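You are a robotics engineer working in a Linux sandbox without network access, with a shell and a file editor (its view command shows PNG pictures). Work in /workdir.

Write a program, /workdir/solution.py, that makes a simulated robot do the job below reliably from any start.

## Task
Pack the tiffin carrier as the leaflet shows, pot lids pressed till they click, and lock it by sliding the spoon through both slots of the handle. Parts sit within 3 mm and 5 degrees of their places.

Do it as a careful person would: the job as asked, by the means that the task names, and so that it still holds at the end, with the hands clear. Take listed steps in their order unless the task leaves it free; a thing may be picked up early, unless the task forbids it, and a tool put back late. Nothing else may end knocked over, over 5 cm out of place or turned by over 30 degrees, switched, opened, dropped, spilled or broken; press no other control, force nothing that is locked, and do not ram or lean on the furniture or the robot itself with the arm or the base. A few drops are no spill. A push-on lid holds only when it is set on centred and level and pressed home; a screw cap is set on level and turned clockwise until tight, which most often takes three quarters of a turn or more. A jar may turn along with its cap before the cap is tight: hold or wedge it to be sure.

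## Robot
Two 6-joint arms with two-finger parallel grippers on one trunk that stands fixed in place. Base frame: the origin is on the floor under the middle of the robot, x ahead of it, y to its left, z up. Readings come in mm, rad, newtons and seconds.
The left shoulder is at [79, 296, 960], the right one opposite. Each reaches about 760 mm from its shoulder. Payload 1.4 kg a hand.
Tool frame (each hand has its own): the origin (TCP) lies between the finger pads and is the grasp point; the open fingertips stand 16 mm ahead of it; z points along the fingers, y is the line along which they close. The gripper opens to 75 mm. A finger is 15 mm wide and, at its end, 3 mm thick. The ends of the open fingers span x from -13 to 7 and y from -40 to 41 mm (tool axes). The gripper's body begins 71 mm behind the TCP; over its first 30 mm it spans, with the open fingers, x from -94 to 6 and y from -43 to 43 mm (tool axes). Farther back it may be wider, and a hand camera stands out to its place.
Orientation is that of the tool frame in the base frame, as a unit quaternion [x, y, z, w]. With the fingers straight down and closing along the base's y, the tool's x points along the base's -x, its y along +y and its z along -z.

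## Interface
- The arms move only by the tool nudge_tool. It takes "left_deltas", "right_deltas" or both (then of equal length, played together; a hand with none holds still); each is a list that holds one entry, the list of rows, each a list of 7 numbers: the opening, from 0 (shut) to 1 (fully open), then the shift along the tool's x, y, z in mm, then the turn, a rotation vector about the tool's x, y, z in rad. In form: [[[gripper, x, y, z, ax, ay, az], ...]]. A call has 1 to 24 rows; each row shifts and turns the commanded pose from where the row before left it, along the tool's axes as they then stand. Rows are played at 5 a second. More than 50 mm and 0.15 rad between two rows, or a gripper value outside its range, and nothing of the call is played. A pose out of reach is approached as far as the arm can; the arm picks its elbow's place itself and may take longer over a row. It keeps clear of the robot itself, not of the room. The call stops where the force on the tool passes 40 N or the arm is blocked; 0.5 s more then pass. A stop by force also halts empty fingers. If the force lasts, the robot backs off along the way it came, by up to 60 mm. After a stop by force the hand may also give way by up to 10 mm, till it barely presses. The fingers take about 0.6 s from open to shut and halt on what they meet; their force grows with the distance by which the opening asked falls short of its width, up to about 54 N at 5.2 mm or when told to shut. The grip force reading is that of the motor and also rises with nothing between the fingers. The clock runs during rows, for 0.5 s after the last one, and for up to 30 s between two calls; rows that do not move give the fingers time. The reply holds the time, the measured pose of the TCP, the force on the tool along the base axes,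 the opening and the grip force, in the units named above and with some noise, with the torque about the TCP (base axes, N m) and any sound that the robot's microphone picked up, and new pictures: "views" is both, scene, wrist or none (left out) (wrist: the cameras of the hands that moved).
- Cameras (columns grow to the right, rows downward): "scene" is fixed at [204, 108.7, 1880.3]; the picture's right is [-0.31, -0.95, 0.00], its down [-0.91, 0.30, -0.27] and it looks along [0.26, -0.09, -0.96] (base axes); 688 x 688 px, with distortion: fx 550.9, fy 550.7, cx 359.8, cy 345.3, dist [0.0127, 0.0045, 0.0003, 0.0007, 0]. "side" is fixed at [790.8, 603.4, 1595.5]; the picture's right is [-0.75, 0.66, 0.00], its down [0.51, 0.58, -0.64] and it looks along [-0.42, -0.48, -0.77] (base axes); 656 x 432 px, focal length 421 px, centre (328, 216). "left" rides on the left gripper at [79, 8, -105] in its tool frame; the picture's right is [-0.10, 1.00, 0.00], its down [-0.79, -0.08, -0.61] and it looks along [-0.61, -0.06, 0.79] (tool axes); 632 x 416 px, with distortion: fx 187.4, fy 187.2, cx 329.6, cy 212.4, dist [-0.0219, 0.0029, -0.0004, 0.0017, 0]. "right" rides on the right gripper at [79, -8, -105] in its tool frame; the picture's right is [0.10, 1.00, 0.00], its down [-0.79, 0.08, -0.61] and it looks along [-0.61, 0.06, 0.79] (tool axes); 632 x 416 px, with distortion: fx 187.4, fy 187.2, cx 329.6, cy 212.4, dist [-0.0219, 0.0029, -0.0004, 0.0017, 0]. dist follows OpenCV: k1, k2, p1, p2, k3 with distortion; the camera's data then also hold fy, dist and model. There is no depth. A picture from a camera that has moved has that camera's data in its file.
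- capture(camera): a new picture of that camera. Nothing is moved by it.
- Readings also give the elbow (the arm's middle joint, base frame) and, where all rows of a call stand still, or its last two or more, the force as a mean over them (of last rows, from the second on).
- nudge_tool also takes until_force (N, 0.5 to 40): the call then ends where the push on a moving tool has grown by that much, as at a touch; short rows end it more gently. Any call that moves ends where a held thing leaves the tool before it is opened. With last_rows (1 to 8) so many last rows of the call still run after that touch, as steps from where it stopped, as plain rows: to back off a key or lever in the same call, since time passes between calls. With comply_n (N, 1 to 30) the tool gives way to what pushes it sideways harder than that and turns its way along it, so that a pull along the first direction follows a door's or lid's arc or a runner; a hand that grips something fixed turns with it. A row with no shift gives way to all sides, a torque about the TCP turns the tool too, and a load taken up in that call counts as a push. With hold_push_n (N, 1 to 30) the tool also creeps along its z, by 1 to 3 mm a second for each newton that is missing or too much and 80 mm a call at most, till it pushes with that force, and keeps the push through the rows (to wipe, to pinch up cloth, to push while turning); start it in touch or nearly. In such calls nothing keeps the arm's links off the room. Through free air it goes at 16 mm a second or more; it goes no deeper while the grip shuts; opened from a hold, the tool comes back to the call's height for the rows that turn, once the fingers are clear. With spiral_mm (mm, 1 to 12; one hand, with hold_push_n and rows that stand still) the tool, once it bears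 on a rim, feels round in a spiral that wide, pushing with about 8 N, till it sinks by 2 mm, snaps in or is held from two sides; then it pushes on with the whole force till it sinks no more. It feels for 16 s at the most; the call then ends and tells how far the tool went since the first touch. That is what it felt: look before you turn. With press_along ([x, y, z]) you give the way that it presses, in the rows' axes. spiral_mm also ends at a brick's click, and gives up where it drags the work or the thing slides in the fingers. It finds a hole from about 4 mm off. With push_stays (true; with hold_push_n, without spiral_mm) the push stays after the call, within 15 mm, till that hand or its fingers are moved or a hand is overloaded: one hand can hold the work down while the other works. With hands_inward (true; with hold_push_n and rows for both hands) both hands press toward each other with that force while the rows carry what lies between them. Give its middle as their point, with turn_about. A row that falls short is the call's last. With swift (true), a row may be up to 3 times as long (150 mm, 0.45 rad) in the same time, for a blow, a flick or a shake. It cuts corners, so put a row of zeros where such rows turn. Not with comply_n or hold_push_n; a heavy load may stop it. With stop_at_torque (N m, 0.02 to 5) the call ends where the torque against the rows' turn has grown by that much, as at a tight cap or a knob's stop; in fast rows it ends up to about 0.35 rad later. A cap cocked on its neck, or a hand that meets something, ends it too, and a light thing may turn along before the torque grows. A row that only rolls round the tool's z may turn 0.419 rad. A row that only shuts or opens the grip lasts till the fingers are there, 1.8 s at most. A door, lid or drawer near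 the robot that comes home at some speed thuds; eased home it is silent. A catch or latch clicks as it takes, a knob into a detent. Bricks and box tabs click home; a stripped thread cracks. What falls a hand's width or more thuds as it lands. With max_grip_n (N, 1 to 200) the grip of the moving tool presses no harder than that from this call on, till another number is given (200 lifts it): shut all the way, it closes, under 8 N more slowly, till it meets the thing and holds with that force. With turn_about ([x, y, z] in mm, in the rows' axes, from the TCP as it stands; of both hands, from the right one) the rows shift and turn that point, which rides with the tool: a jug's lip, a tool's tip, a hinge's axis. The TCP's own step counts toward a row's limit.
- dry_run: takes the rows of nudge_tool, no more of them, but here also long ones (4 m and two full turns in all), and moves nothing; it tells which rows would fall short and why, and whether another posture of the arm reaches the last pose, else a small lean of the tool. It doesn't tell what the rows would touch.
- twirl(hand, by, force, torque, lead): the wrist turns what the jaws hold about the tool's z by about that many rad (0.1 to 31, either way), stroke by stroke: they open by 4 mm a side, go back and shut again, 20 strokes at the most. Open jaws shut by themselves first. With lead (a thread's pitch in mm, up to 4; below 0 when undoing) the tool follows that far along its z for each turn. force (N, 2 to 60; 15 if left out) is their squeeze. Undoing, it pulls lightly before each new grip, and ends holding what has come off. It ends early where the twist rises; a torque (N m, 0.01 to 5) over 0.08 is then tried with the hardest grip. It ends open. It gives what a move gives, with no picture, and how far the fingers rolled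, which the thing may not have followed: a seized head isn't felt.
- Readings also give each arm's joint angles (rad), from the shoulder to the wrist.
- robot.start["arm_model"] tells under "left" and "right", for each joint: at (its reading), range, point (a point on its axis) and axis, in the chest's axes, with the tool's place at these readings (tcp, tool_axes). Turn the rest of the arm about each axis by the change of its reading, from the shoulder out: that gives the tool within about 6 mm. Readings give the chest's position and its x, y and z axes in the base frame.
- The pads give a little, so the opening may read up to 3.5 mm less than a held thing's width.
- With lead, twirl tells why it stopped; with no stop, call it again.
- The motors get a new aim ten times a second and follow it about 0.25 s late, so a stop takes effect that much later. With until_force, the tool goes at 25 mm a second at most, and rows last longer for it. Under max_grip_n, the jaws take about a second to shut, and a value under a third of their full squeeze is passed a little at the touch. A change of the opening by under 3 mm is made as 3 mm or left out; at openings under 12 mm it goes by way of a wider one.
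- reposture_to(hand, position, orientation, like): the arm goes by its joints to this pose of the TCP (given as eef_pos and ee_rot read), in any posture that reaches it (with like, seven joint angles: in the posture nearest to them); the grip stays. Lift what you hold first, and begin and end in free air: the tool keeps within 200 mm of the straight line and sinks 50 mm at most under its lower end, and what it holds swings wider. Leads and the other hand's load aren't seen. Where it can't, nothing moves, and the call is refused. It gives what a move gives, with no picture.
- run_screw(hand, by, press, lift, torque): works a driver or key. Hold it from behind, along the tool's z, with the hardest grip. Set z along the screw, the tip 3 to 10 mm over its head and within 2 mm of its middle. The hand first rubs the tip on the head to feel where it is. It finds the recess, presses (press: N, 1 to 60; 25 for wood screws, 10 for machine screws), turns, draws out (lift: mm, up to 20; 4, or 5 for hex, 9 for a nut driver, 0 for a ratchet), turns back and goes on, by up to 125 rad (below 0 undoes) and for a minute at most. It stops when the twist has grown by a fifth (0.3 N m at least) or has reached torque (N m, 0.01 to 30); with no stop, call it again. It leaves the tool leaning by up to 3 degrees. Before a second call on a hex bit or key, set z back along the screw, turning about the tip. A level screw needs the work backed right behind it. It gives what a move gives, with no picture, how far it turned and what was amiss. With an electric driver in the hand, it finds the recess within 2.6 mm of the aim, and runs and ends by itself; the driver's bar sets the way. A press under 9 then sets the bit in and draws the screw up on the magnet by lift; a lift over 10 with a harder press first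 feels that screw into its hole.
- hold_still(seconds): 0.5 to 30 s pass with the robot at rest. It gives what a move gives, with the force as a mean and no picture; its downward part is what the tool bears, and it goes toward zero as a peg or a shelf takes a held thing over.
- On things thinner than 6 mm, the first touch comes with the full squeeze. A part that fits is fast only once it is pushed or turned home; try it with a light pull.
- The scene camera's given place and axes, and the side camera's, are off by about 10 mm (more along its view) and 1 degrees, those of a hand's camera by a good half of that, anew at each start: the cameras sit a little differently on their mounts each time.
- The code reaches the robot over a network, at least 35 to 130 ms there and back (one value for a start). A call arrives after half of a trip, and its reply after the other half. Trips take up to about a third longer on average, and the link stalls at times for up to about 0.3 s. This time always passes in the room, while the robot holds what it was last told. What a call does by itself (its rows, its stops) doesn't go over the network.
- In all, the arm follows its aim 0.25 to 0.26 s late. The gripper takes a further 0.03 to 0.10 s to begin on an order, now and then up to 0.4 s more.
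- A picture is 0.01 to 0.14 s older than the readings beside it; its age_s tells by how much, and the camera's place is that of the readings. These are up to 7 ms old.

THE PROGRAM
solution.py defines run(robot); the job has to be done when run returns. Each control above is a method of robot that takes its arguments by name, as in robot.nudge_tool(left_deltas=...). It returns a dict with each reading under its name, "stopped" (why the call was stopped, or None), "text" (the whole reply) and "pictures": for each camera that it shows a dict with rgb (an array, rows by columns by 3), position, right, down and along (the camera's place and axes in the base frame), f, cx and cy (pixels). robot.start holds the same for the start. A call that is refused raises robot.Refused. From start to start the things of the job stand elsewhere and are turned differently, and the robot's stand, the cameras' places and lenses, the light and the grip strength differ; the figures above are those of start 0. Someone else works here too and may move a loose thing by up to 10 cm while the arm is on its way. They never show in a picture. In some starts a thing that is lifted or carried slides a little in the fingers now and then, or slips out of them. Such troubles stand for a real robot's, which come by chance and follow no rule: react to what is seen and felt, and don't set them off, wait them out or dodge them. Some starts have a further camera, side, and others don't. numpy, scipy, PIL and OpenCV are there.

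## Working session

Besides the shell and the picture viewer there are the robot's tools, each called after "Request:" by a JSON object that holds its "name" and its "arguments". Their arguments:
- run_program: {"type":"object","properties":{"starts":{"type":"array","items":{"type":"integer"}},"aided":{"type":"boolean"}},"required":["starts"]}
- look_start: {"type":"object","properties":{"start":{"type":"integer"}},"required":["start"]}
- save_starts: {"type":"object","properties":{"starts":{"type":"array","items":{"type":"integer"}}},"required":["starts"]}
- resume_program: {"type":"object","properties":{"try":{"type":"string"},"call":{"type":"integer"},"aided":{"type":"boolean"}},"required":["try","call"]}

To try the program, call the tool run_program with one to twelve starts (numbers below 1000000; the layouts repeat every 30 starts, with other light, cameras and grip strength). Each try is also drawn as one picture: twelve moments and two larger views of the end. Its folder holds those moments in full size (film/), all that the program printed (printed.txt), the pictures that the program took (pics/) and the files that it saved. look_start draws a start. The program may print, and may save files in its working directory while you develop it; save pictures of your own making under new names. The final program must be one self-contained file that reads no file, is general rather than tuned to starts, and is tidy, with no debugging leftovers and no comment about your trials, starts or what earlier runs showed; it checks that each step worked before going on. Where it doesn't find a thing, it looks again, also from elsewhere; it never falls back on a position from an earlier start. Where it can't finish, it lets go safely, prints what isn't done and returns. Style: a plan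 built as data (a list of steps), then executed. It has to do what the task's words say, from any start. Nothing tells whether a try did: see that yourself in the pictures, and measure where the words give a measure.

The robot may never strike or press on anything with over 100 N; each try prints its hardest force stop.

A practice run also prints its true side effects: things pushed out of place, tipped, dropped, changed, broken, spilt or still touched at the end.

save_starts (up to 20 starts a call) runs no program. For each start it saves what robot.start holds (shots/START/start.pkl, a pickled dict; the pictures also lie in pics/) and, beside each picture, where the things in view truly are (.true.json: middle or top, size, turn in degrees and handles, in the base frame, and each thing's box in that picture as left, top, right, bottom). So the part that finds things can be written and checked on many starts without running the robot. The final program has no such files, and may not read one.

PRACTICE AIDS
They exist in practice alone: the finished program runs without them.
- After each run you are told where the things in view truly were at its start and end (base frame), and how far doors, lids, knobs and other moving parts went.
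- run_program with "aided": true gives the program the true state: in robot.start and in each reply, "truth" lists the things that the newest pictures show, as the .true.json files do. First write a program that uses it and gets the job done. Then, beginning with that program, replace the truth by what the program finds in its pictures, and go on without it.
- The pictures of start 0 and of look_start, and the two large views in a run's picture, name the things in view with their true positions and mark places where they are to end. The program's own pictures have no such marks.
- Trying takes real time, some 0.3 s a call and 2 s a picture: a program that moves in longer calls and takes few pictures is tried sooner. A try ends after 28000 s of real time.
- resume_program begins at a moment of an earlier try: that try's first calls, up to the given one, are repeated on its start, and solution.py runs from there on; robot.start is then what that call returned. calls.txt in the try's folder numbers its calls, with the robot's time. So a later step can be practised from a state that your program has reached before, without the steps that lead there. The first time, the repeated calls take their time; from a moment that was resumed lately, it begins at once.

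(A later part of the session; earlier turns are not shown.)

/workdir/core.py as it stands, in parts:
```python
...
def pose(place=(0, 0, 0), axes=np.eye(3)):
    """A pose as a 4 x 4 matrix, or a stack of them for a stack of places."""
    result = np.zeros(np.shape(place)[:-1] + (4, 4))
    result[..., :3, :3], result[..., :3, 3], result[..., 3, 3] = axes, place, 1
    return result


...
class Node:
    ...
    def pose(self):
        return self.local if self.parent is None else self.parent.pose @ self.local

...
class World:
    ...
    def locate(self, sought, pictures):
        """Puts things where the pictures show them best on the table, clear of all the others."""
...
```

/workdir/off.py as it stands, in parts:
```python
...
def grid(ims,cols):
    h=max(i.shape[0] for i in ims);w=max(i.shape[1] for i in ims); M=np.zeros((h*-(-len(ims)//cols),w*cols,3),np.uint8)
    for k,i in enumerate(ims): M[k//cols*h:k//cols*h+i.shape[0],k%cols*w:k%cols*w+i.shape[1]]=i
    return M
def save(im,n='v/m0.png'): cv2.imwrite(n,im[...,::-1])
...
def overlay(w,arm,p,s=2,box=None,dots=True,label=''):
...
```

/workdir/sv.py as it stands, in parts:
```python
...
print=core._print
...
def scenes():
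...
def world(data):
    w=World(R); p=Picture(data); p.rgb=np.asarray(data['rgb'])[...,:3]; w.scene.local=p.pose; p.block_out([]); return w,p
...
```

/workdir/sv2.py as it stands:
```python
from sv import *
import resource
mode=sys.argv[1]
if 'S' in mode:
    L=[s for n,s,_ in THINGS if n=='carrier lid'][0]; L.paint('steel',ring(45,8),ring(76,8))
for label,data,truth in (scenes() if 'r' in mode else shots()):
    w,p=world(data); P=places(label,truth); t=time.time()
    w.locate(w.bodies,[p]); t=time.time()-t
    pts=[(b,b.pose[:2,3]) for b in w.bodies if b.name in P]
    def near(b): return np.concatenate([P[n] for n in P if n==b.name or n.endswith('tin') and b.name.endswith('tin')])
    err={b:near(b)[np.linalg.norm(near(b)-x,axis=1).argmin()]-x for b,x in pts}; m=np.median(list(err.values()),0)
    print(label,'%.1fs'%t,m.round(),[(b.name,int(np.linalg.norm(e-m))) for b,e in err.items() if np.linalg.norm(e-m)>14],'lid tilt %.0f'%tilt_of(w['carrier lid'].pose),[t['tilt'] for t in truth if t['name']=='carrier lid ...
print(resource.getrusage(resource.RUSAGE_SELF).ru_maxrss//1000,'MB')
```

View /workdir/v/m0.png

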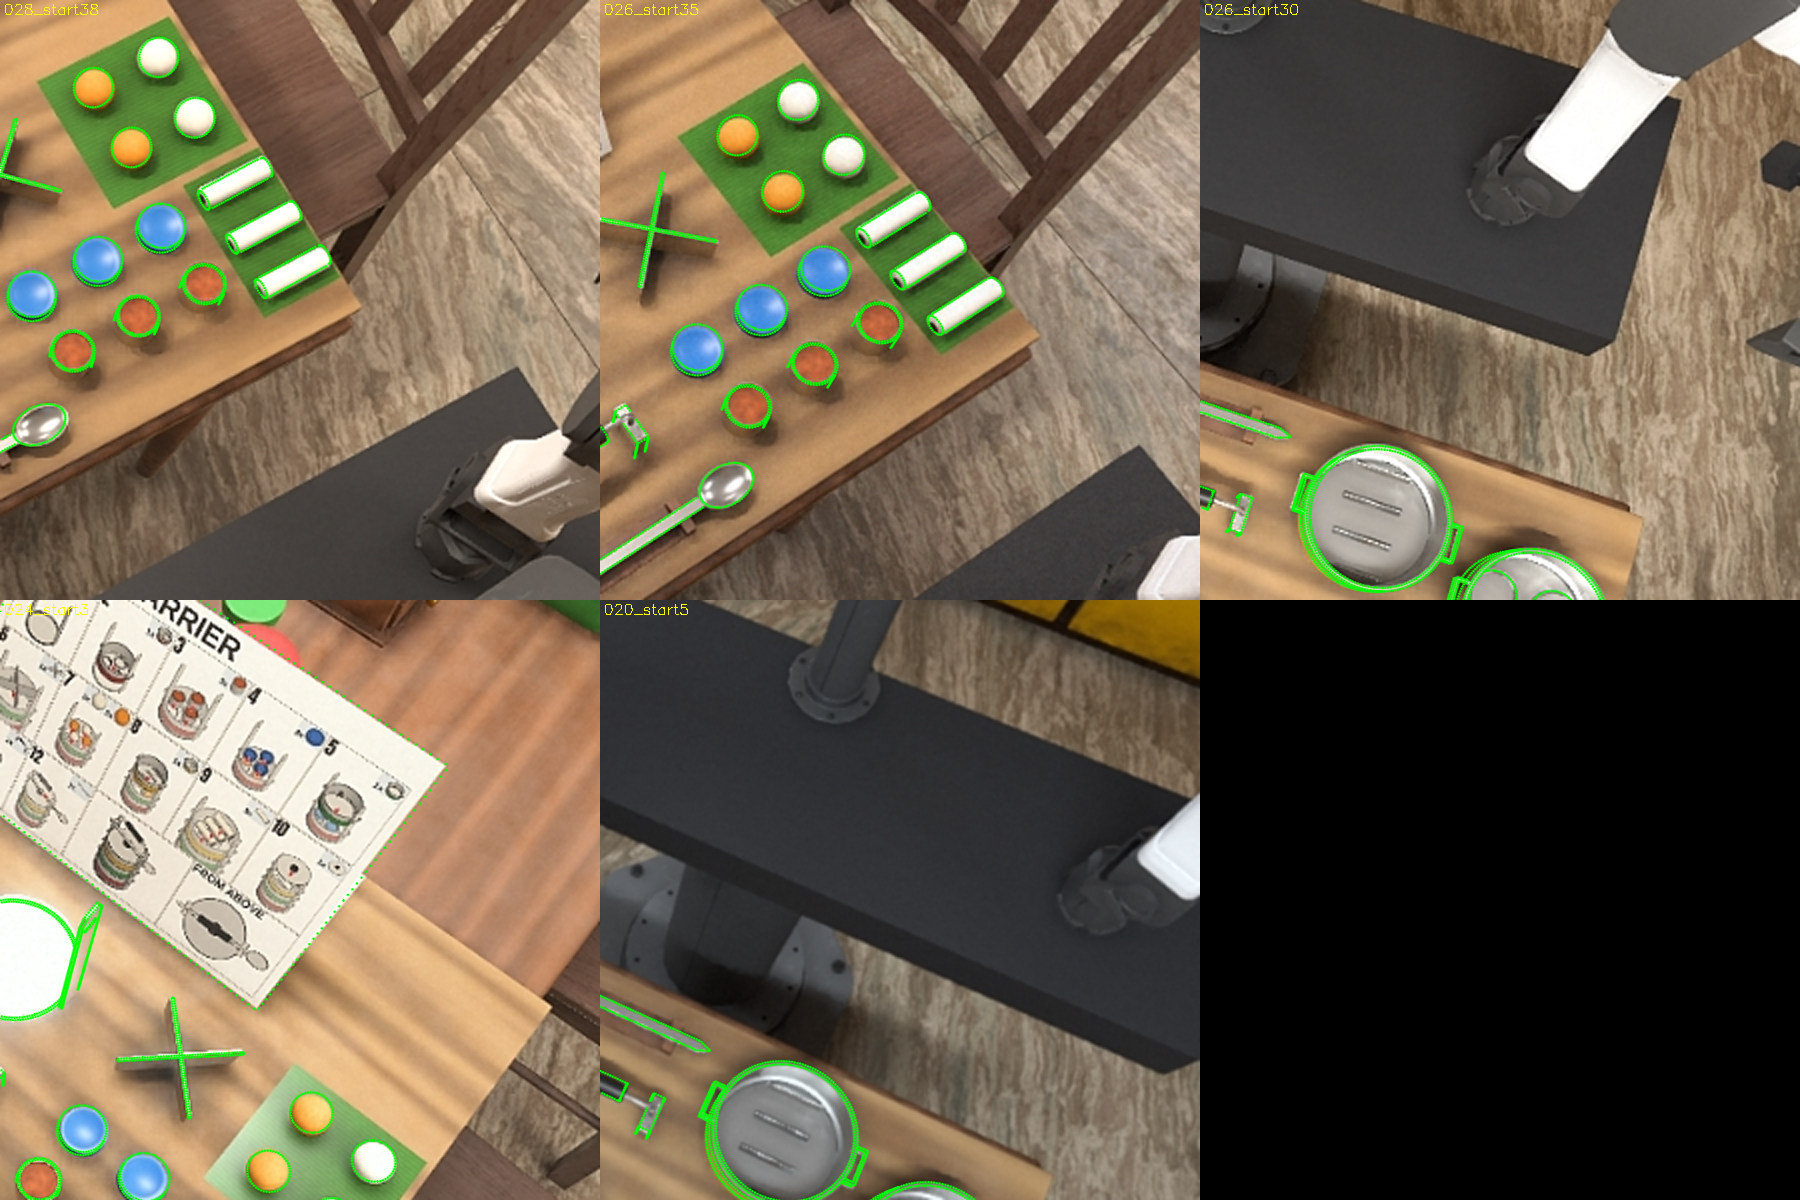

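```bash
cd /workdir && export OMP_NUM_THREADS=1; cat > t.py <<'EOF'
from sv import *
ims=[]
for label,data,truth in scenes():
    if label in('026_start30','020_start5'):
        w,p=world(data); w.locate(w.bodies,[p]); ims.append(overlay(w,None,p,1.3,label=label)); print([b.pose[:2,3] for b in w.bodies if b.name=='roll'])
save(grid(ims,2))
EOF
python3 t.py; grep -h locate runs/026_start30/log.txt runs/020_start5/log.txt | head; (python3 sv2.py s > /tmp/a.txt &)
```

```text
[array([ 407., -294.]), array([ 458., -291.]), array([ 482., -606.])]
[array([ 440., -423.]), array([ 389., -420.]), array([ 476., -654.])]
 locate all 1
 locate ['roll'] 3
 locate all 1
 locate ['roll'] 3
 locate ['pot'] 1
 locate ['pot lid'] 1
 locate ['pot lid'] 2
 locate ['pot lid'] 3
 locate ['pot lid'] 1
 locate ['pot lid'] 2
```

View /workdir/v/m0.png

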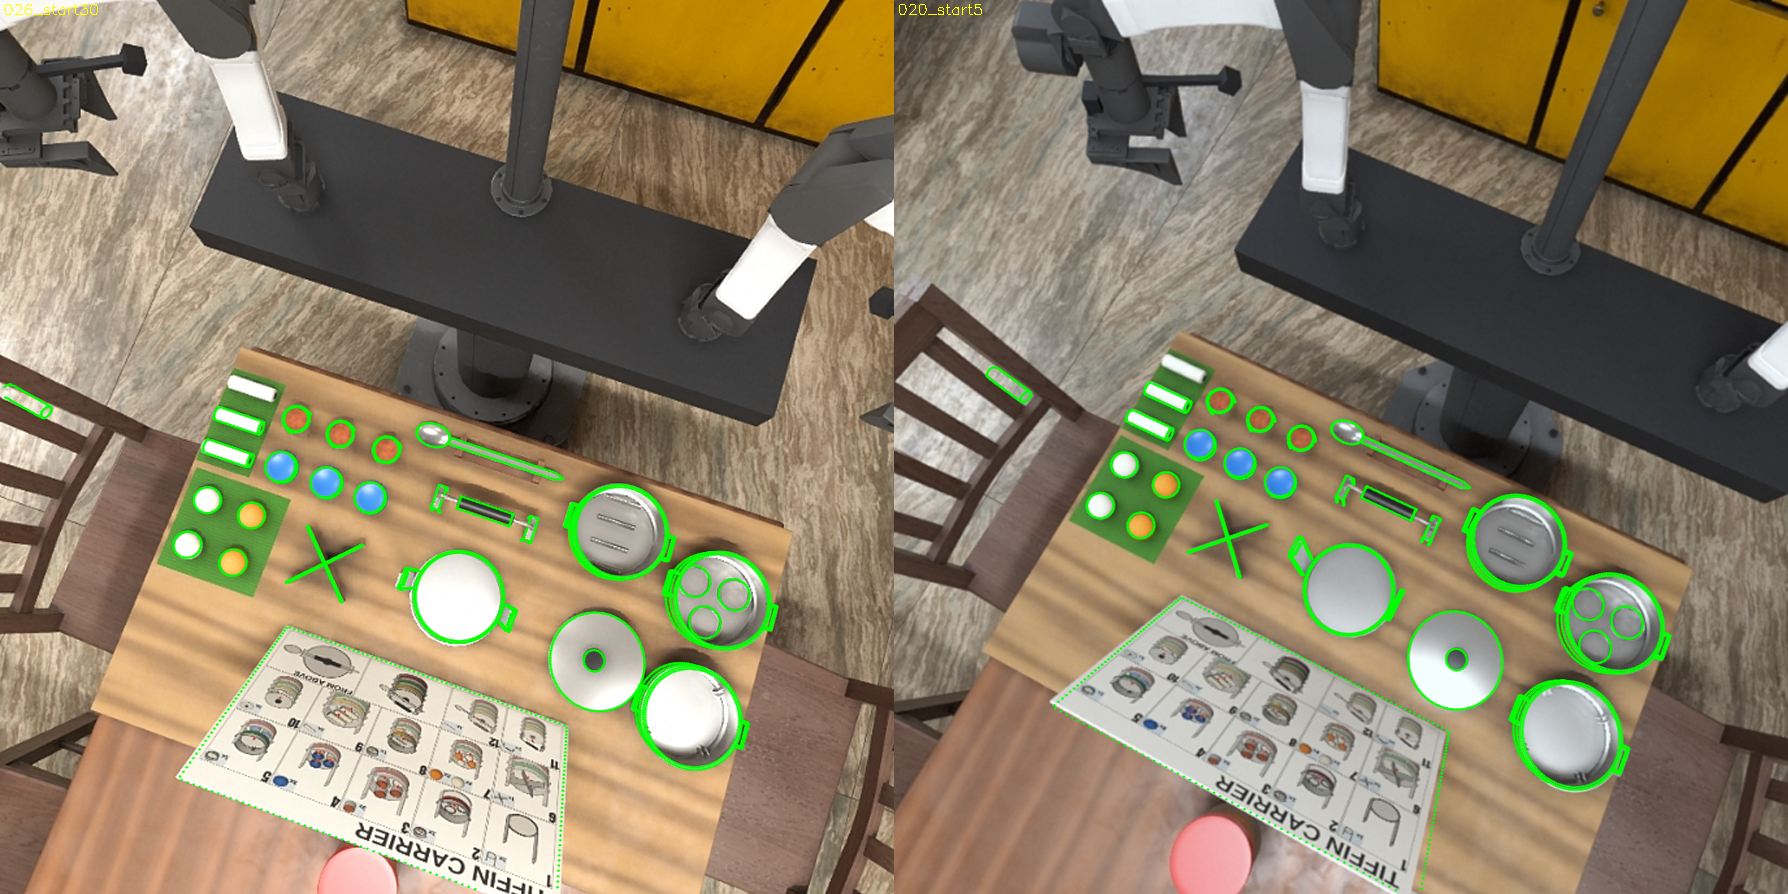

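```bash
cd /workdir && export OMP_NUM_THREADS=1; cat lad.py; python3 lad.py roll 026 028; cat cal2.py
```

```text
# lad.py kind runs: true offsets from the goal before and after the release, in the axes of the hand's heading
import sys,re,glob,pickle,numpy as np
kind=sys.argv[1]; A=[]
for d in sorted(sum((glob.glob(f'runs/{r}*') for r in sys.argv[2:]),[])):
    last=None
    for l in open(d+'/log.txt'):
        m=re.match(r' WAY (.*) (left|right) cost ([\d.]+) drop (\d+).* put h(-?\d+) p(-?\d+) r(-?\d+)',l)
        if m: way=m.groups()
        m=re.search(r'^   c\d+ .* T\[(\S+) (\S+) (\S+) y',l)
        if m: last=np.array(m.groups(),float)
        m=re.match(r'  LOOK (\d+)',l)
        if m: n=int(m.group(1))
        m=re.match(r'  TRUE (.*'+kind+r') \[(\S+) (\S+) (\S+)\].* est \[(\S+) (\S+) .* goal \[(\S+) (\S+)',l)
        if m:
            truth=pickle.load(open(f'{d}/L{n:03d}.pkl','rb'))[2]; g=[t for t in truth if t['name']=='green tin']
            if not g: continue
            g=g[0]; a=np.radians((g['yaw']+180)%180-90); R=np.array([[np.cos(a),-np.sin(a)],[np.sin(a),np.cos(a)]]); v=np.array(m.groups()[1:],float)
            h=np.radians(float(way[4])); H=np.array([[np.cos(h),np.sin(h)],[-np.sin(h),np.cos(h)]])
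            goal=np.array(g['centre'][:2])+R@v[5:7]; pre=H@(last[:2]-goal); post=H@R@(v[:2]-v[5:7]); A.append(np.r_[pre,post])
            print(d[5:].replace('_start',':'),way[0][0],way[1][0],'d'+way[3],'h%s p%s r%s'%way[4:],v[5:7].astype(int),'pre %.1f %.1f post %.1f %.1f'%(*pre,*post),'tilt',g['tilt'])
A=np.array(A); ok=np.abs(A).max(1)<6; print(A[ok].mean(0).round(2),A[ok].std(0).round(2),(A[ok,2:]-A[ok,:2]).std(0).round(2))
026:31 r r d8 h69 p40 r10 [-34   0] pre -3.8 -0.3 post -3.8 -0.4 tilt 0
026:31 r r d8 h69 p40 r-10 [0 0] pre -2.6 1.2 post -2.2 0.3 tilt 0
026:31 r r d8 h69 p40 r-10 [34  0] pre -3.2 35.1 post -2.8 34.3 tilt 0
026:33 r r d12 h89 p39 r-19 [0 0] pre 5.1 -4.9 post 5.1 -4.9 tilt 1
026:35 r r d8 h82 p41 r9 [-34   0] pre -3.1 1.1 post -3.2 2.1 tilt 1
026:35 r r d8 h82 p31 r-1 [0 0] pre -1.9 35.1 post -2.0 36.1 tilt 1
026:35 r r d8 h82 p31 r-11 [34  0] pre -0.7 69.1 post -405.9 84.8 tilt 1
026:37 r r d12 h78 p39 r9 [-34   0] pre -0.6 0.5 post 0.9 2.9 tilt 1
026:37 r r d8 h78 p40 r-1 [0 0] pre -1.2 34.5 post 0.4 36.9 tilt 1
026:37 r r d8 h78 p40 r-11 [34  0] pre -1.8 68.5 post -407.6 53.8 tilt 1
026:43 r r d8 h80 p28 r-10 [0 0] pre 0.0 0.0 post 0.2 -1.0 tilt 2
026:43 r r d8 h80 p38 r-10 [34  0] pre -0.9 1.4 post -0.9 1.5 tilt 2
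026:52 r r d16 h91 p39 r-1 [-34   0] pre -0.0 -1.0 post -1.0 1.0 tilt 1
026:52 r r d8 h91 p40 r-11 [0 0] pre -0.0 -1.0 post -0.0 -2.0 tilt 1
026:52 r r d8 h91 p40 r-11 [34  0] pre 0.6 32.0 post -1.0 0.0 tilt 1
028:32 r r d8 h88 p31 r9 [-34   0] pre 1.0 0.0 post 0.9 2.0 tilt 1
028:32 r r d8 h90 p31 r-1 [0 0] pre 2.0 0.0 post 2.0 0.0 tilt 1
028:32 r r d8 h90 p21 r-11 [34  0] pre -2.0 -2.0 post -2.0 -2.0 tilt 1
028:33 r r d16 h76 p40 r-0 [-34   0] pre 3.3 0.7 post 3.3 0.7 tilt 1
028:33 r r d4 h75 p40 r-10 [0 0] pre 1.0 0.3 post 1.5 -1.7 tilt 1
028:33 r r d8 h75 p40 r-20 [34  0] pre 1.6 0.6 post 0.8 -0.7 tilt 1
028:34 r r d8 h68 p20 r9 [-34   0] pre -1.8 -0.2 post -3.3 3.5 tilt 1
028:34 r r d8 h67 p20 r-0 [0 0] pre -2.6 1.1 post -2.6 1.1 tilt 1
028:34 r r d8 h68 p20 r-10 [34  0] pre -0.8 1.3 post -0.8 1.3 tilt 1
028:46 r r d8 h69 p30 r10 [-34   0] pre -0.8 -1.1 post 0.7 0.5 tilt 1
028:46 r r d8 h69 p30 r-0 [0 0] pre -2.2 0.2 post -2.2 0.2 tilt 1
028:46 r r d8 h69 p30 r-11 [34  0] pre -1.0 0.4 post -0.7 -0.5 tilt 1
[-0.4  -0.09 -0.35  0.19] [2.12 1.38 2.21 1.85] [0.66 1.35]
# shape parameters from many looks; the poses of each look are marginalised
from off import *
from types import SimpleNamespace as NS
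print=core._print
exec(open('calshapes.py').read())
P.update(fr=65.4,fri=62.8,frz=7,si=67.6,so=70.4,stw=8.3,st=210.7,slz=182.5,slh=3.3,tri=62.8,b1=34.2,b0=12.6,lw=17.4,lwi=14.8,lo=75.8,lb=40.2,rz=6.4,pri=18,ch=11.3,cb=.3,cr2=22.7,
  hi=63.7,ho=74.9,hw=17.3,ht=42.8,bl=25.5,by=-88.2,lr=18.7,lz=17.3,qr=10.5,qz=10.3,ql=35.5,qe=9.5,pr2=20,tr2=66,ft=0,fx=0,gy=0,gx=0)
def c_cap(p):
    s=Shape(); s.circle(shift(z=p.ch),p.cr); s.circle(shift(z=p.cb),p.cr2); s.tube(0,22.7,0,11); return s
def c_lad(p):
    s=Shape(); s.globes.append((np.array([0,0,p.lz]),np.full(3,p.lr))); s.solids=laddoo_shape('white').solids; return s
def c_roll(p):
    s=Shape(); s.rod((0,-32,p.qz),(0,32,p.qz),p.qr); s.solids=roll_shape().solids
    for y in -p.ql,p.ql: s.circle(shift(0,y,p.qz)@ALONG_Y,p.qe)
    return s
def c_pot(p):
    s=Shape(); s.circle(shift(z=p.ph),p.pr); s.circle(shift(z=p.ph),p.pri); s.rod((0,0,3),(0,0,34),p.pr2); s.solids=pot_shape().solids; return s
BUILD.update({'pot lid':c_cap,'orange laddoo':c_lad,'white laddoo':c_lad,'roll':c_roll,'pot':c_pot})
P={k:float(x)+1e-4 for k,x in P.items()}; K=[k for k in P if k not in FIXED]; P0=dict(P)
looks=[]
for run in '026_start52 026_start35 026_start31 026_start37 024_start0 024_start13 024_start22 024_start9'.split():
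    N=len(glob.glob(rdir(run)+'/L*.pkl'))
    for n in range(4+len(looks)%3,N,4):
        w0,a0,_,_=look(run,n,False)
        if a0 is None: continue
        w,arm,p,_=look(run,n); p.rgb=p.hues=None; p.tone=p.tone.astype(np.float16); p.light=(p.light/8).astype(np.float16); p.free=p.free.astype(np.uint8)
        looks.append((w,arm,p,[b.parent is None and tilt_of(b.pose)<2 for b in w0.bodies]))
print(len(looks))
for it in range(3):
    S={n:f(NS(**P)) for n,f in BUILD.items()}; D={n:{} for n in BUILD}; eye=np.array([100,30,80.])
    for k in K:
        for n,f in BUILD.items():
            s=f(NS(**{**P,k:P[k]+1e-3})); a,b=s.outline(eye)[0],S[n].outline(eye)[0]
            if a.shape==b.shape and np.abs(a-b).max()>1e-6: D[n][k]=s
    H=np.zeros((len(K),len(K))); g=np.zeros(len(K)); sup={}
    for w,arm,p,flat in looks:
        keep=p.tone,p.light,p.free; p.tone,p.light,p.free=(x.astype(np.float32) for x in keep)
        E=p.pose[:3,3]; solids=w.solids(); items=[]
        for b,fl in zip(w.bodies,flat):
            if b.name not in BUILD or b.seen<80 or b.support<.25 or np.linalg.norm(b.pose[:3,3]-E)>400: continue
            e=carry(inverse(b.pose),E); pts,sp=S[b.name].outline(e); W=carry(b.pose,pts); ok=p.shows(W)&~hidden_by(solids,E,W)
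            if ok.sum()>10: items.append((b,fl,pts[ok],sp[ok],{k:(s.outline(e)[0]-pts)[ok]*1e3 for k,s in D[b.name].items()}))
        nb=len(items); n=6+6*nb+len(K); sig=np.concatenate([doubt(.01,2,1,.001)]+[doubt(3,.25,.15,3) if it_[1] else doubt(3,3,1.5,3) for it_ in items]); x=np.zeros(6+6*nb)
        for s in (1.,.8,.7,.7) if nb else ():
            A=np.zeros((n,n)); r=np.zeros(n)
            for i,(b,fl,pts,sp,d) in enumerate(items):
                F=b.pose; W=carry(F,pts); fl_=p.flow(W); t=np.einsum('nij,nj->ni',fl_[...,:3],sp@F[:3,:3].T); wt=np.minimum(np.linalg.norm(t,axis=1)/3,1); nr=unit(t[:,::-1]*[1,-1])
                sl=np.einsum('ni,nij->nj',nr,fl_); J=np.zeros((len(pts),n)); J[:,:6]=sl@adjoint(pose(E)); J[:,6+6*i:12+6*i]=sl@adjoint(F)
                for k,dp in d.items(): J[:,6+6*nb+K.index(k)]=dot(sl[:,:3],dp@F[:3,:3].T)
                pre=J[:,:6+6*nb]@x; off,cl=p.edges_across(p.project(W)+nr*pre[:,None],nr,3); near=cl*np.exp(-.5*(off/s)**2); tot=near.sum(1); tr=wt*np.minimum(tot,1)*tot/(tot+.15)
                A+=J.T*tr@J; r+=J.T@(tr*(pre+dot(near,off)/np.maximum(tot,1e-9)))
                if s==.7: sup.setdefault(b.name,[]).append(tr.sum()/wt.sum())
            m=6+6*nb; A[:m,:m]+=np.diag(.2/sig**2); x=np.linalg.solve(A[:m,:m],r[:m])
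        if nb: G_=np.linalg.solve(A[:m,:m],A[:m,m:]); H+=A[m:,m:]-A[m:,:m]@G_; g+=r[m:]-G_.T@r[:m]
        p.tone,p.light,p.free=keep
    d=np.linalg.solve(H+3*np.eye(len(K)),g)*1.4
    for k,dd in zip(K,d): P[k]+=dd
    print(it,{k[:7]:round(float(np.mean(x)),3) for k,x in sup.items()})
sd=np.sqrt(np.diag(np.linalg.inv(H+3*np.eye(len(K)))))
print(' '.join(f'{k}={P[k]:.2f}({P[k]-P0[k]:+.2f}~{s:.2f})' for k,s in zip(K,sd) if s<.5))
```

```bash
cd /workdir && export OMP_NUM_THREADS=1; cat /tmp/a.txt | cut -c1-150 | head -40; for r in 028_start32 028_start33 028_start34 028_start46; do echo $r; grep -E "TRUE (roll|carrier lid)" runs/$r/log.txt | cut -c1-150;  grep -E "FRAME.*green tin" runs/$r/log.txt | tail -1 | cut -c1-250; grep -E "FRAME.*yellow tin" runs/$r/log.txt | cut -c1-250; done
```

```text
shot0 8.9s [11. -8.] [('carrier lid', 209), ('yellow tin', 143), ('frame', 403), ('roll', 255), ('roll', 540), ('roll', 441)] lid tilt 21 [21]
shot1 8.6s [ 17. -15.] [] lid tilt 0 [0]
028_start32
  TRUE roll [-36.0 1.0 36.0] yaw 0 tilt 1 basetilt 1 est [-2.7 -0.4 0.0 -0.0 0.0 -0.1] goal [-34.0 0.0 3.4]
  TRUE roll [0.0 2.0 36.0] yaw -3 tilt 1 basetilt 1 est [0.2 0.2 0.0 -0.0 -0.0 -0.1] goal [0.0 0.0 3.4]
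  TRUE roll [36.0 -2.0 36.0] yaw -2 tilt 1 basetilt 1 est [0.7 -1.4 -0.1 -0.0 -0.0 -0.3] goal [34.0 0.0 3.4]
  TRUE carrier lid [1.0 0.0 83.0] yaw 10 tilt 1 basetilt 1 est [0.4 0.4 -0.9 -0.1 0.3 -40.1] goal [0.0 0.0 50.0]
  FRAME [477.2 -43.2 758.9 -0.1 0.2 -0.3] | green tin [1.4 -0.0 55.0 1.0 1.0 -179.8] T[486 -43 842 y-90 t1] | divider [1.9 -0.4 58.5 0.6 -0.5 0.5] T[487 -44 836 y0 t1]
  FRAME [477.0 -42.3 758.7 -0.1 -0.0 -0.2] | white laddoo [-33.7 0.4 58.2 0.8 -0.8 -0.0] T[451 -43 835 y40 t1] | yellow tin [2.1 0.9 105.4 0.8 -0.7 -1.7] 
  FRAME [477.2 -43.5 758.7 -0.1 0.0 1.3] | yellow tin [2.2 0.8 105.7 0.9 -0.6 -1.8]  | roll [-34.5 1.5 108.8 0.9 -0.6 -1.9] T[450 -42 878 y90 t1]
028_start33
  TRUE roll [-34.6 3.3 37.0] yaw 0 tilt 0 basetilt 1 est [-1.2 0.2 -0.0 -0.0 -0.0 0.6] goal [-34.0 0.0 3.4]
  TRUE roll [1.7 1.4 37.0] yaw -2 tilt 0 basetilt 1 est [0.8 0.0 0.0 0.0 -0.0 0.1] goal [0.0 0.0 3.4]
  TRUE roll [34.7 0.8 37.0] yaw -3 tilt 0 basetilt 1 est [1.0 0.4 -0.0 -0.0 0.0 -0.4] goal [34.0 0.0 3.4]
  TRUE carrier lid [-0.2 1.0 85.0] yaw 58 tilt 0 basetilt 1 est [-1.1 0.3 -0.1 -0.5 0.1 -10.1] goal [0.0 0.0 50.0]
  FRAME [540.9 15.6 758.9 -0.0 0.2 -15.3] | green tin [1.3 0.8 55.4 -1.0 -0.2 -0.6] T[552 31 842 y-106 t1] | divider [1.2 0.8 59.3 -1.2 -0.0 -0.5] T[552 31 836 y-16 t1]
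  FRAME [536.8 13.5 758.7 -0.2 0.2 -13.1] | white laddoo [-32.5 0.9 58.7 -0.9 -0.2 10.4] T[516 37 836 y7 t1] | yellow tin [1.3 1.5 106.3 -0.4 0.1 178.7] 
  FRAME [537.7 13.7 758.7 -0.2 0.2 -13.4] | yellow tin [1.0 1.7 106.6 -0.1 -0.3 178.7]  | roll [-34.1 2.7 109.9 0.2 -0.1 -0.7] T[516 39 879 y77 t0]
028_start34
  TRUE roll [-37.5 -3.3 36.0] yaw 1 tilt 1 basetilt 1 est [0.3 0.6 -0.0 -0.0 -0.0 -0.2] goal [-34.0 0.0 3.4]
  TRUE roll [-1.1 -2.6 36.0] yaw 0 tilt 1 basetilt 1 est [-0.8 -0.3 -0.0 -0.0 -0.0 -0.0] goal [0.0 0.0 3.4]
  TRUE roll [32.7 -0.8 36.0] yaw 1 tilt 1 basetilt 1 est [-0.2 -0.3 -0.1 -0.0 -0.0 1.1] goal [34.0 0.0 3.4]
  TRUE carrier lid [-1.9 -0.7 83.0] yaw -40 tilt 1 basetilt 1 est [-0.2 -0.2 -0.3 -0.2 0.1 90.3] goal [0.0 0.0 50.0]
  FRAME [493.6 -117.5 759.1 0.1 0.2 156.9] | green tin [-2.2 -0.7 54.8 0.6 0.6 0.1] T[499 -96 842 y-112 t1] | divider [-3.0 -1.0 58.7 -1.8 0.3 -180.0] T[500 -97 836 y-22 t1]
  FRAME [493.9 -117.8 759.2 0.1 0.0 157.3] | white laddoo [32.1 -0.7 57.8 1.1 -1.0 179.9] T[467 -84 835 y-4 t1] | yellow tin [-1.3 -0.6 105.2 0.4 0.8 0.3] 
  FRAME [493.8 -118.1 758.9 0.2 -0.1 157.3] | yellow tin [-1.3 -0.6 105.5 0.3 0.6 0.0]  | roll [32.4 -1.2 108.6 1.0 -0.5 179.8] T[463 -85 878 y69 t1]
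028_start46
  TRUE roll [-34.5 0.7 36.0] yaw 0 tilt 1 basetilt 1 est [0.2 0.1 -0.0 -0.0 0.0 0.2] goal [-34.0 0.0 3.4]
  TRUE roll [-0.2 -2.2 36.0] yaw 1 tilt 1 basetilt 1 est [3.2 -0.8 -0.0 0.0 0.0 -0.3] goal [0.0 0.0 3.4]
  TRUE roll [34.5 -0.7 36.0] yaw 0 tilt 1 basetilt 1 est [0.3 -0.2 -0.0 -0.0 -0.0 0.2] goal [34.0 0.0 3.4]
  TRUE carrier lid [0.0 0.0 83.0] yaw 45 tilt 1 basetilt 1 est [-0.0 -0.4 -0.5 -0.2 0.1 -20.1] goal [0.0 0.0 50.0]
  FRAME [489.0 -47.1 758.9 -0.3 0.1 160.0] | green tin [-0.7 -2.9 55.3 0.8 0.2 -1.0] T[497 -40 842 y-111 t1] | divider [-0.2 -2.1 59.7 -0.0 -1.6 178.9] T[498 -39 836 y-21 t1]
  FRAME [489.4 -43.4 758.7 -0.2 -0.0 159.1] | white laddoo [35.6 -0.5 58.2 1.1 -0.9 180.0] T[462 -27 835 y-11 t1] | yellow tin [-1.2 -0.3 105.6 0.4 0.3 0.3] 
  FRAME [489.1 -44.6 758.7 0.0 -0.1 159.0] | yellow tin [-1.6 -0.2 105.6 0.4 0.5 0.2]  | roll [32.2 -0.2 108.7 -0.7 0.6 -179.7] T[465 -27 878 y69 t1]
```

```bash
cd /workdir && export OMP_NUM_THREADS=1; python3 lg.py 028_start34 17 18 | cut -c1-260; cat ov2.py
```

```text
STEP 17 roll call 372
WAY roll right cost 7.9 drop 8 from [ 336.6 -509.7  759.1] pick h-90 p20 r10 put h68 p20 r9 grip [  2.3 -14.1  23.2]
c373 r22 [325.4 -495.8 838.8] lag [2.1 -0.3 -1.7] 0.2 F [-2 1 -1] g15.4
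c374 r1 [325.4 -495.7 838.9] lag [2.1 -0.4 -1.8] 0.3 F [0 -0 -0] g32.5
LOOK 108 c375 r h[0.2 -0.2 -0.1] fg0.53  | roll 198 s0.49 d[0.3 1.1 0 0 0 0.2]
c376 r2 [330.7 -497.2 812.5] lag [1.2 0.7 -2.2] 0.3 F [-1 -1 1] g32.5
c377 r3 [334.0 -496.9 782.5] lag [1.6 0.6 -2.0] 0.1 F [-2 1 1] g32.5
c378 r2 [334.0 -497.1 782.7] lag [1.6 0.8 -2.2] 0.2 F [0 -2 0] g18.9
c379 r4 [333.3 -497.8 837.2] lag [2.4 1.2 -1.3] 0.2 F [0 -0 -2] g18.9 T[343 -490 823 y-90 t2]
LOOK 109 c380 r h[0.4 -0.1 0.2] fg0.46  | roll 121 s0.32 d[0.2 0.1 0 -0.3 0 0]
c382 r33 [461.1 -115.7 955.6] lag [1.0 -0.4 -0.7] 0.4 F [-4 -2 -2] g18.9 T[467 -82 943 y68 t1]
LOOK 110 c383 r h[-0.3 -0.1 -0.5] fg0.46  | roll 123 s0.36 d[0.1 0 0 -0.1 0 -0.1]
c384 r3 [460.5 -118.8 918.0] lag [1.3 0.9 -0.3] 0.4 F [-2 -1 -1] g18.9 T[465 -85 905 y68 t1]
LOOK 111 c385 r h[0.1 0.3 -0.2] fg0.45
LOOK 112 c385 r h[0 0 0] fg0.45  | roll 88 s0.30 d[0 0 0 -0.1 0 -0.1]
c386 r2 [461.1 -118.0 900.1] lag [1.0 0.1 -1.5] 0.7 F [2 0 0] g18.9 T[467 -85 887 y68 t1]
c387 r1 [460.5 -118.3 898.4] lag [1.6 0.3 0.2] 0.3 F [-2 -1 -2] g24.8
c388 r3 [465.1 -120.3 927.8] lag [1.0 0.4 -1.0] 0.6 F [-5 -1 -2] g24.8
LOOK 113 c389 r h[-0.2 0.1 -0.1] fg0.38
LOOK 114 c389 r h[0 0.1 0] fg0.38
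MISFIT roll [0.7 0 0.2] [0.3 0.6 0 0 0 -0.2]
FRAME [493.8 -118.1 758.9 0.2 -0.1 157.3] | yellow tin [-1.3 -0.6 105.5 0.3 0.6 0]  | roll [32.4 -1.2 108.6 1.0 -0.5 179.8] T[463 -85 878 y69 t1]
TRUE roll [-37.5 -3.3 36.0] yaw 1 tilt 1 basetilt 1 est [0.3 0.6 0 0 0 -0.2] goal [-34.0 0 3.4]
STEP 18 roll call 389
WAY roll right cost 7.0 drop 8 from [ 388.3 -511.   759. ] pick h-90 p20 r0 put h67 p20 r-0 grip [ -0.  -14.1  23.4]
c390 r3 [439.2 -122.2 949.4] lag [1.1 0 0.4] 0.3 F [3 1 0] g24.8
c391 r3 [413.3 -124.4 973.5] lag [1.2 -0.3 0.5] 0.2 F [-2 -1 -1] g24.8
c392 r18 [389.2 -497.4 839.6] lag [0.2 0.5 -2.0] 0.3 F [-2 0 1] g24.8
c393 r1 [388.4 -497.1 838.7] lag [1.0 0.2 -1.1] 0.3 F [2 -1 0] g31.8
LOOK 115 c394 r h[0.2 0.1 -0.2] fg0.50  | roll 200 s0.46 d[0.1 0.8 0 0 0 -0.1]
c395 r2 [388.8 -497.9 812.3] lag [0.2 0.8 -2.5] 0.4 F [-1 0 1] g31.8
c396 r3 [388.6 -498.4 782.1] lag [-0.1 1.3 -1.8] 0.3 F [-0 -0 1] g31.8
c397 r2 [388.6 -498.4 782.3] lag [-0.1 1.3 -2.0] 0.5 F [1 0 1] g18.2
c398 r4 [387.8 -497.3 836.1] lag [0.9 0.1 -0.6] 0.2 F [1 -0 -1] g18.2 T[395 -489 822 y-90 t0]
LOOK 116 c399 r h[0.2 0 0] fg0.49  | roll 115 s0.27 d[0.1 0.1 0.1 -0.4 0 0]
LOOK 117 c399 r h[0.1 0 0] fg0.49  | roll 115 s0.29 d[0.1 0.1 0 -0.2 0 0]
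c401 r33 [489.0 -130.3 955.8] lag [1.1 0.9 -0.6] 0.5 F [-4 -1 -2] g18.2 T[496 -97 944 y68 t1]
LOOK 118 c402 r h[-0.2 0.2 -0.6] fg0.45  | roll 94 s0.27 d[0 0.1 0 0.1 0 0]
LOOK 119 c402 r h[0 0 0] fg0.45  | roll 94 s0.28 d[0 0.1 0 0.1 0 0.1]
c403 r3 [488.8 -130.8 919.2] lag [1.7 0.9 -1.2] 0.6 F [1 0 0] g18.2 T[496 -98 906 y68 t1]
LOOK 120 c404 r h[0 0 0.1] fg0.34
LOOK 121 c404 r h[0 0 0] fg0.35
c405 r2 [488.8 -130.3 899.4] lag [2.3 0.7 -1.3] 0.5 F [0 0 1] g18.2 T[497 -98 886 y68 t1]
c406 r1 [489.0 -130.2 899.2] lag [2.1 0.6 -1.1] 0.5 F [-2 -0 0] g25.2
c407 r3 [489.6 -129.4 927.5] lag [1.2 -0.1 0.4] 0.5 F [-2 0 -2] g25.2
LOOK 122 c408 r h[0.1 -0.4 0.2] fg0.37
LOOK 123 c408 r h[0.1 0 0] fg0.37
MISFIT roll [0.9 0 0] [-0.8 -0.3 0 0 0 0]
FRAME [493.6 -117.2 758.9 0.3 -0.1 157.3] | roll [34.6 -0.1 108.5 1.0 -0.7 177.6] T[463 -85 878 y69 t1] | roll [-0.3 -0.2 108.9 -1.0 0.6 -179.9] T[497 -98 878 y68 t1]
TRUE roll [-1.1 -2.6 36.0] yaw 0 tilt 1 basetilt 1 est [-0.8 -0.3 0 0 0 0] goal [0 0 3.4]
# ov2.py scale cols run:look[:body[:half]] ... crops around a body (default whole picture), with and without dots
from off import *
s=float(sys.argv[1]); ims=[]
for a in sys.argv[3:]:
    a=a.split(':'); w,arm,p,_=look(a[0],int(a[1])); box=None
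    if len(a)>2:
        B=[b for b in w.bodies if b.name==a[2].replace('_',' ')]; b=min(B,key=lambda b:np.linalg.norm(b.pose[:3,3]-(arm.pose[:3,3] if arm else 0)))
        h=int(a[3]) if len(a)>3 else 60; c=p.project(carry(b.pose,b.shape.outline(np.array([0,0,900.]))[0])).mean(0); x=int(np.clip(c[0],h,p.width-h)); y=int(np.clip(c[1],h,p.height-h)); box=(x-h,y-h,x+h,y+h)
    for d in ([False,True] if os.environ.get('RAW') else [True]): ims.append(overlay(w,arm,p,s,box,d,':'.join(a[:2])))
save(grid(ims,int(sys.argv[2])))
```

```bash
cd /workdir && export OMP_NUM_THREADS=1; RAW=1 python3 ov2.py 3 4 028_start34:108:roll:75 028_start34:109:roll:75 028_start34:110:roll:75 028_start34:112:roll:75 028_start34:114:roll:75 028_start34:123:roll:75
```

```text
(no output)
```

View /workdir/v/m0.png

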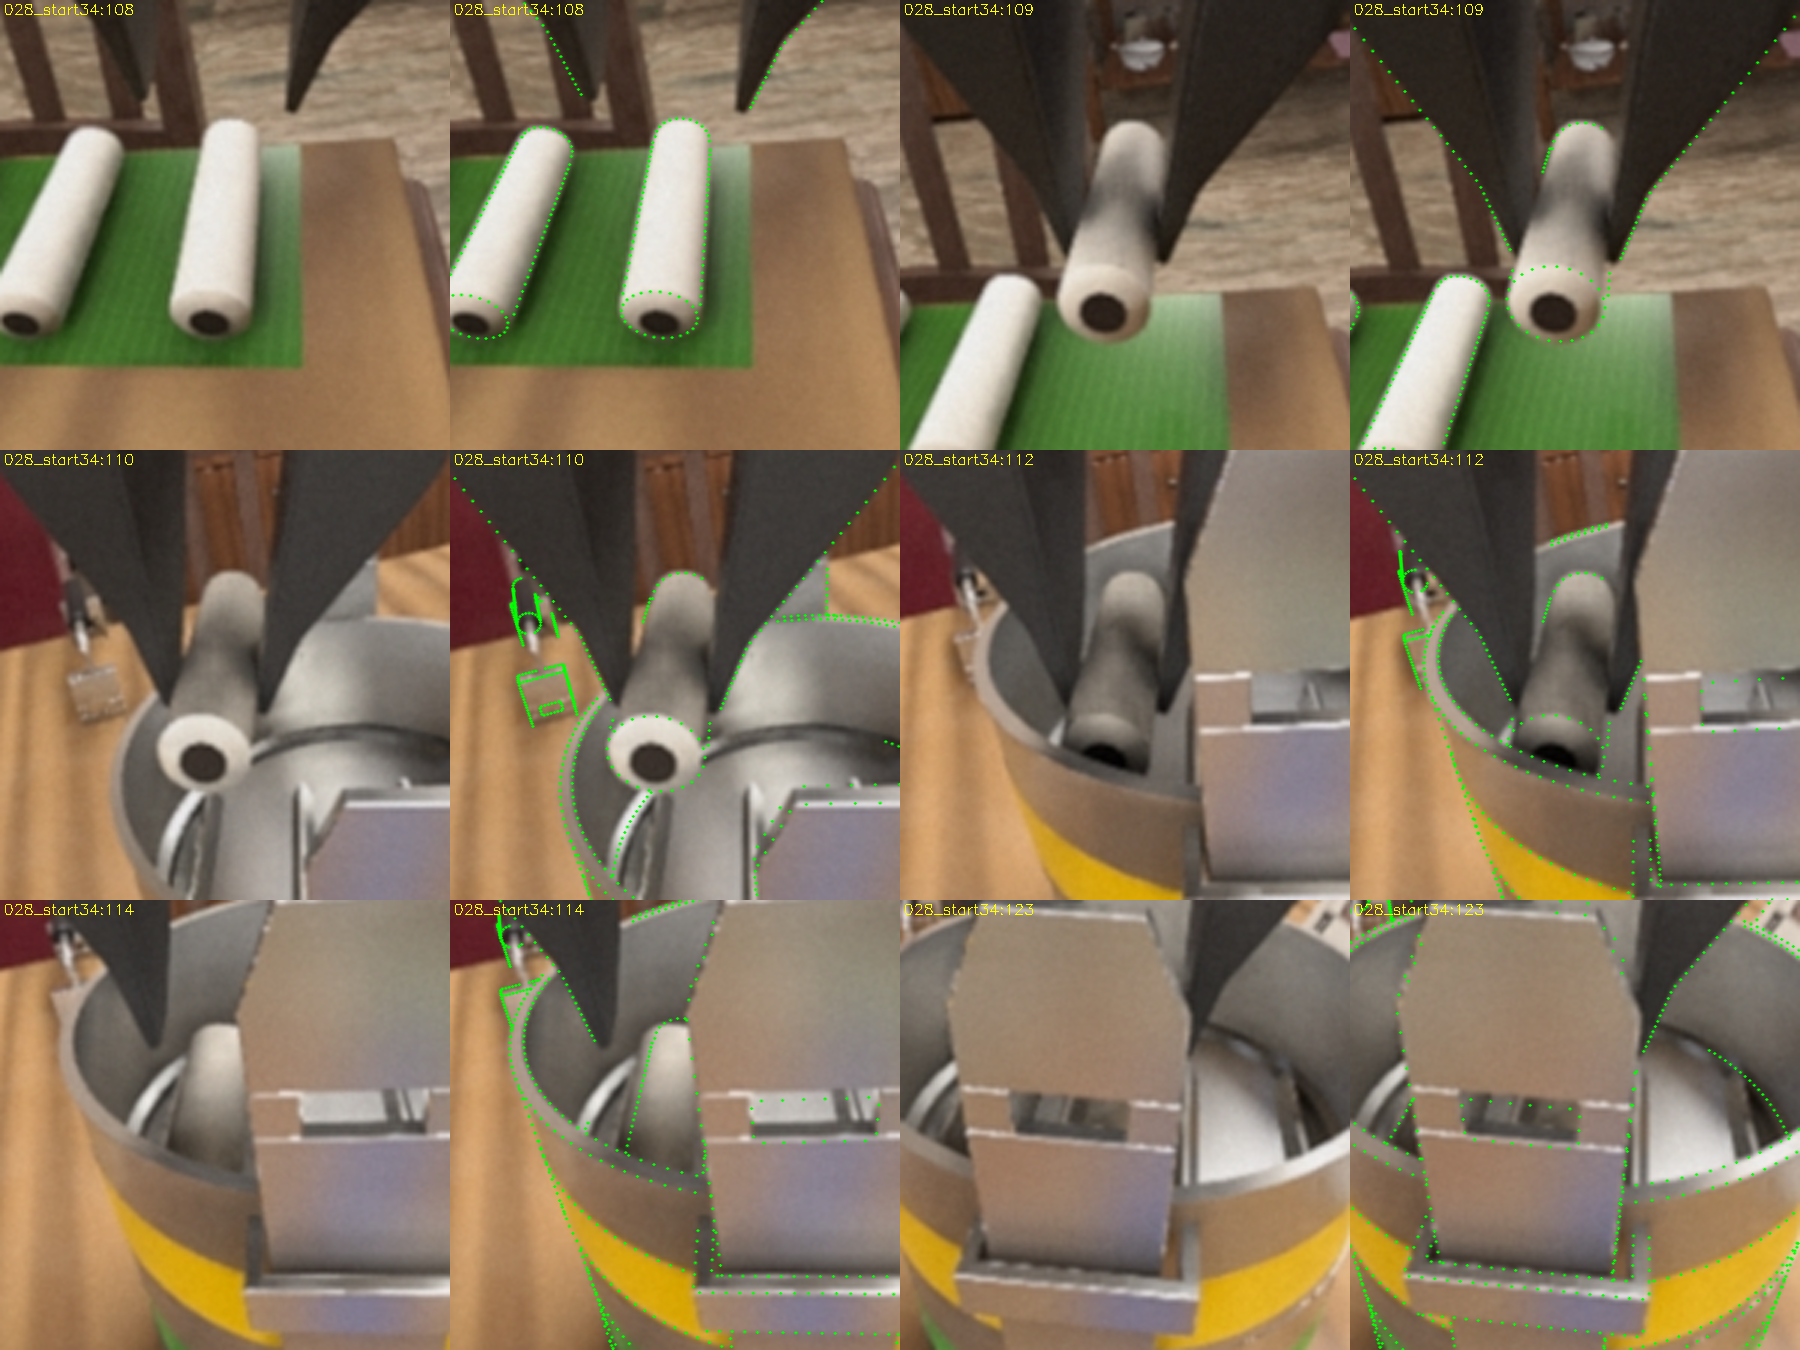

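```bash
cd /workdir && export OMP_NUM_THREADS=1; python3 lad.py laddoo 028; cat /tmp/a.txt | cut -c1-170 | tail -n +3
```

```text
028:32 o r d24 h80 p41 r-5 [ 0 35] pre -0.2 1.0 post 0.0 0.0 tilt 1
028:32 o r d24 h100 p10 r-6 [  0 -35] pre -1.0 0.2 post -1.0 0.2 tilt 1
028:32 w r d20 h0 p26 r1 [35  0] pre 0.0 0.0 post 0.0 1.0 tilt 1
028:32 w r d16 h0 p26 r6 [-35   0] pre 0.0 0.0 post 0.0 0.0 tilt 1
028:33 o r d24 h64 p44 r-5 [ 0 35] pre 0.5 -2.4 post 0.4 -2.4 tilt 1
028:33 o r d29 h-17 p50 r-6 [  0 -35] pre 1.0 6.7 post 0.3 5.4 tilt 1
028:33 w r d24 h-3 p45 r4 [35  0] pre 0.9 0.9 post 0.9 1.0 tilt 1
028:33 w r d20 h-4 p35 r4 [-35   0] pre 1.0 1.2 post 1.0 2.2 tilt 1
028:34 o r d24 h57 p39 r-6 [ 0 35] pre 0.4 0.4 post 0.4 0.4 tilt 1
028:34 o r d20 h67 p14 r4 [  0 -35] pre -0.5 -0.3 post -0.5 -0.3 tilt 1
028:34 w r d24 h-23 p30 r-6 [35  0] pre -0.5 -0.1 post -1.4 -0.4 tilt 1
028:34 w r d20 h-23 p31 r-1 [-35   0] pre 0.8 -0.8 post 0.8 -0.9 tilt 1
028:46 o r d24 h79 p39 r5 [ 0 35] pre 1.4 -0.2 post 1.4 -0.2 tilt 1
028:46 o r d20 h79 p14 r-5 [  0 -35] pre -0.2 -0.6 post -0.4 0.4 tilt 1
028:46 w r d24 h-11 p30 r4 [35  0] pre -0.6 -0.6 post -0.4 -1.6 tilt 1
028:46 w r d20 h-21 p26 r-1 [-35   0] pre -1.8 0.9 post -1.4 -0.0 tilt 1
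[ 0.02 -0.03 -0.01 -0.05] [0.8  0.88 0.82 1.04] [0.27 0.62]
shot2 8.1s [ 10. -24.] [('spoon', 471), ('handle', 618)] lid tilt 0 [0]
shot3 8.1s [-26.  -9.] [('yellow tin', 245), ('frame', 556), ('roll', 50), ('roll', 49)] lid tilt 21 [21]
shot4 7.8s [-12. -12.] [('spoon', 444), ('carrier lid', 174), ('green tin', 149), ('yellow tin', 238), ('frame', 410), ('roll', 120), ('roll', 152), ('roll', 400), ('hand
shot5 8.2s [  5. -15.] [('roll', 231)] lid tilt 0 [0]
shot6 8.2s [10.  7.] [('roll', 214)] lid tilt 0 [0]
```

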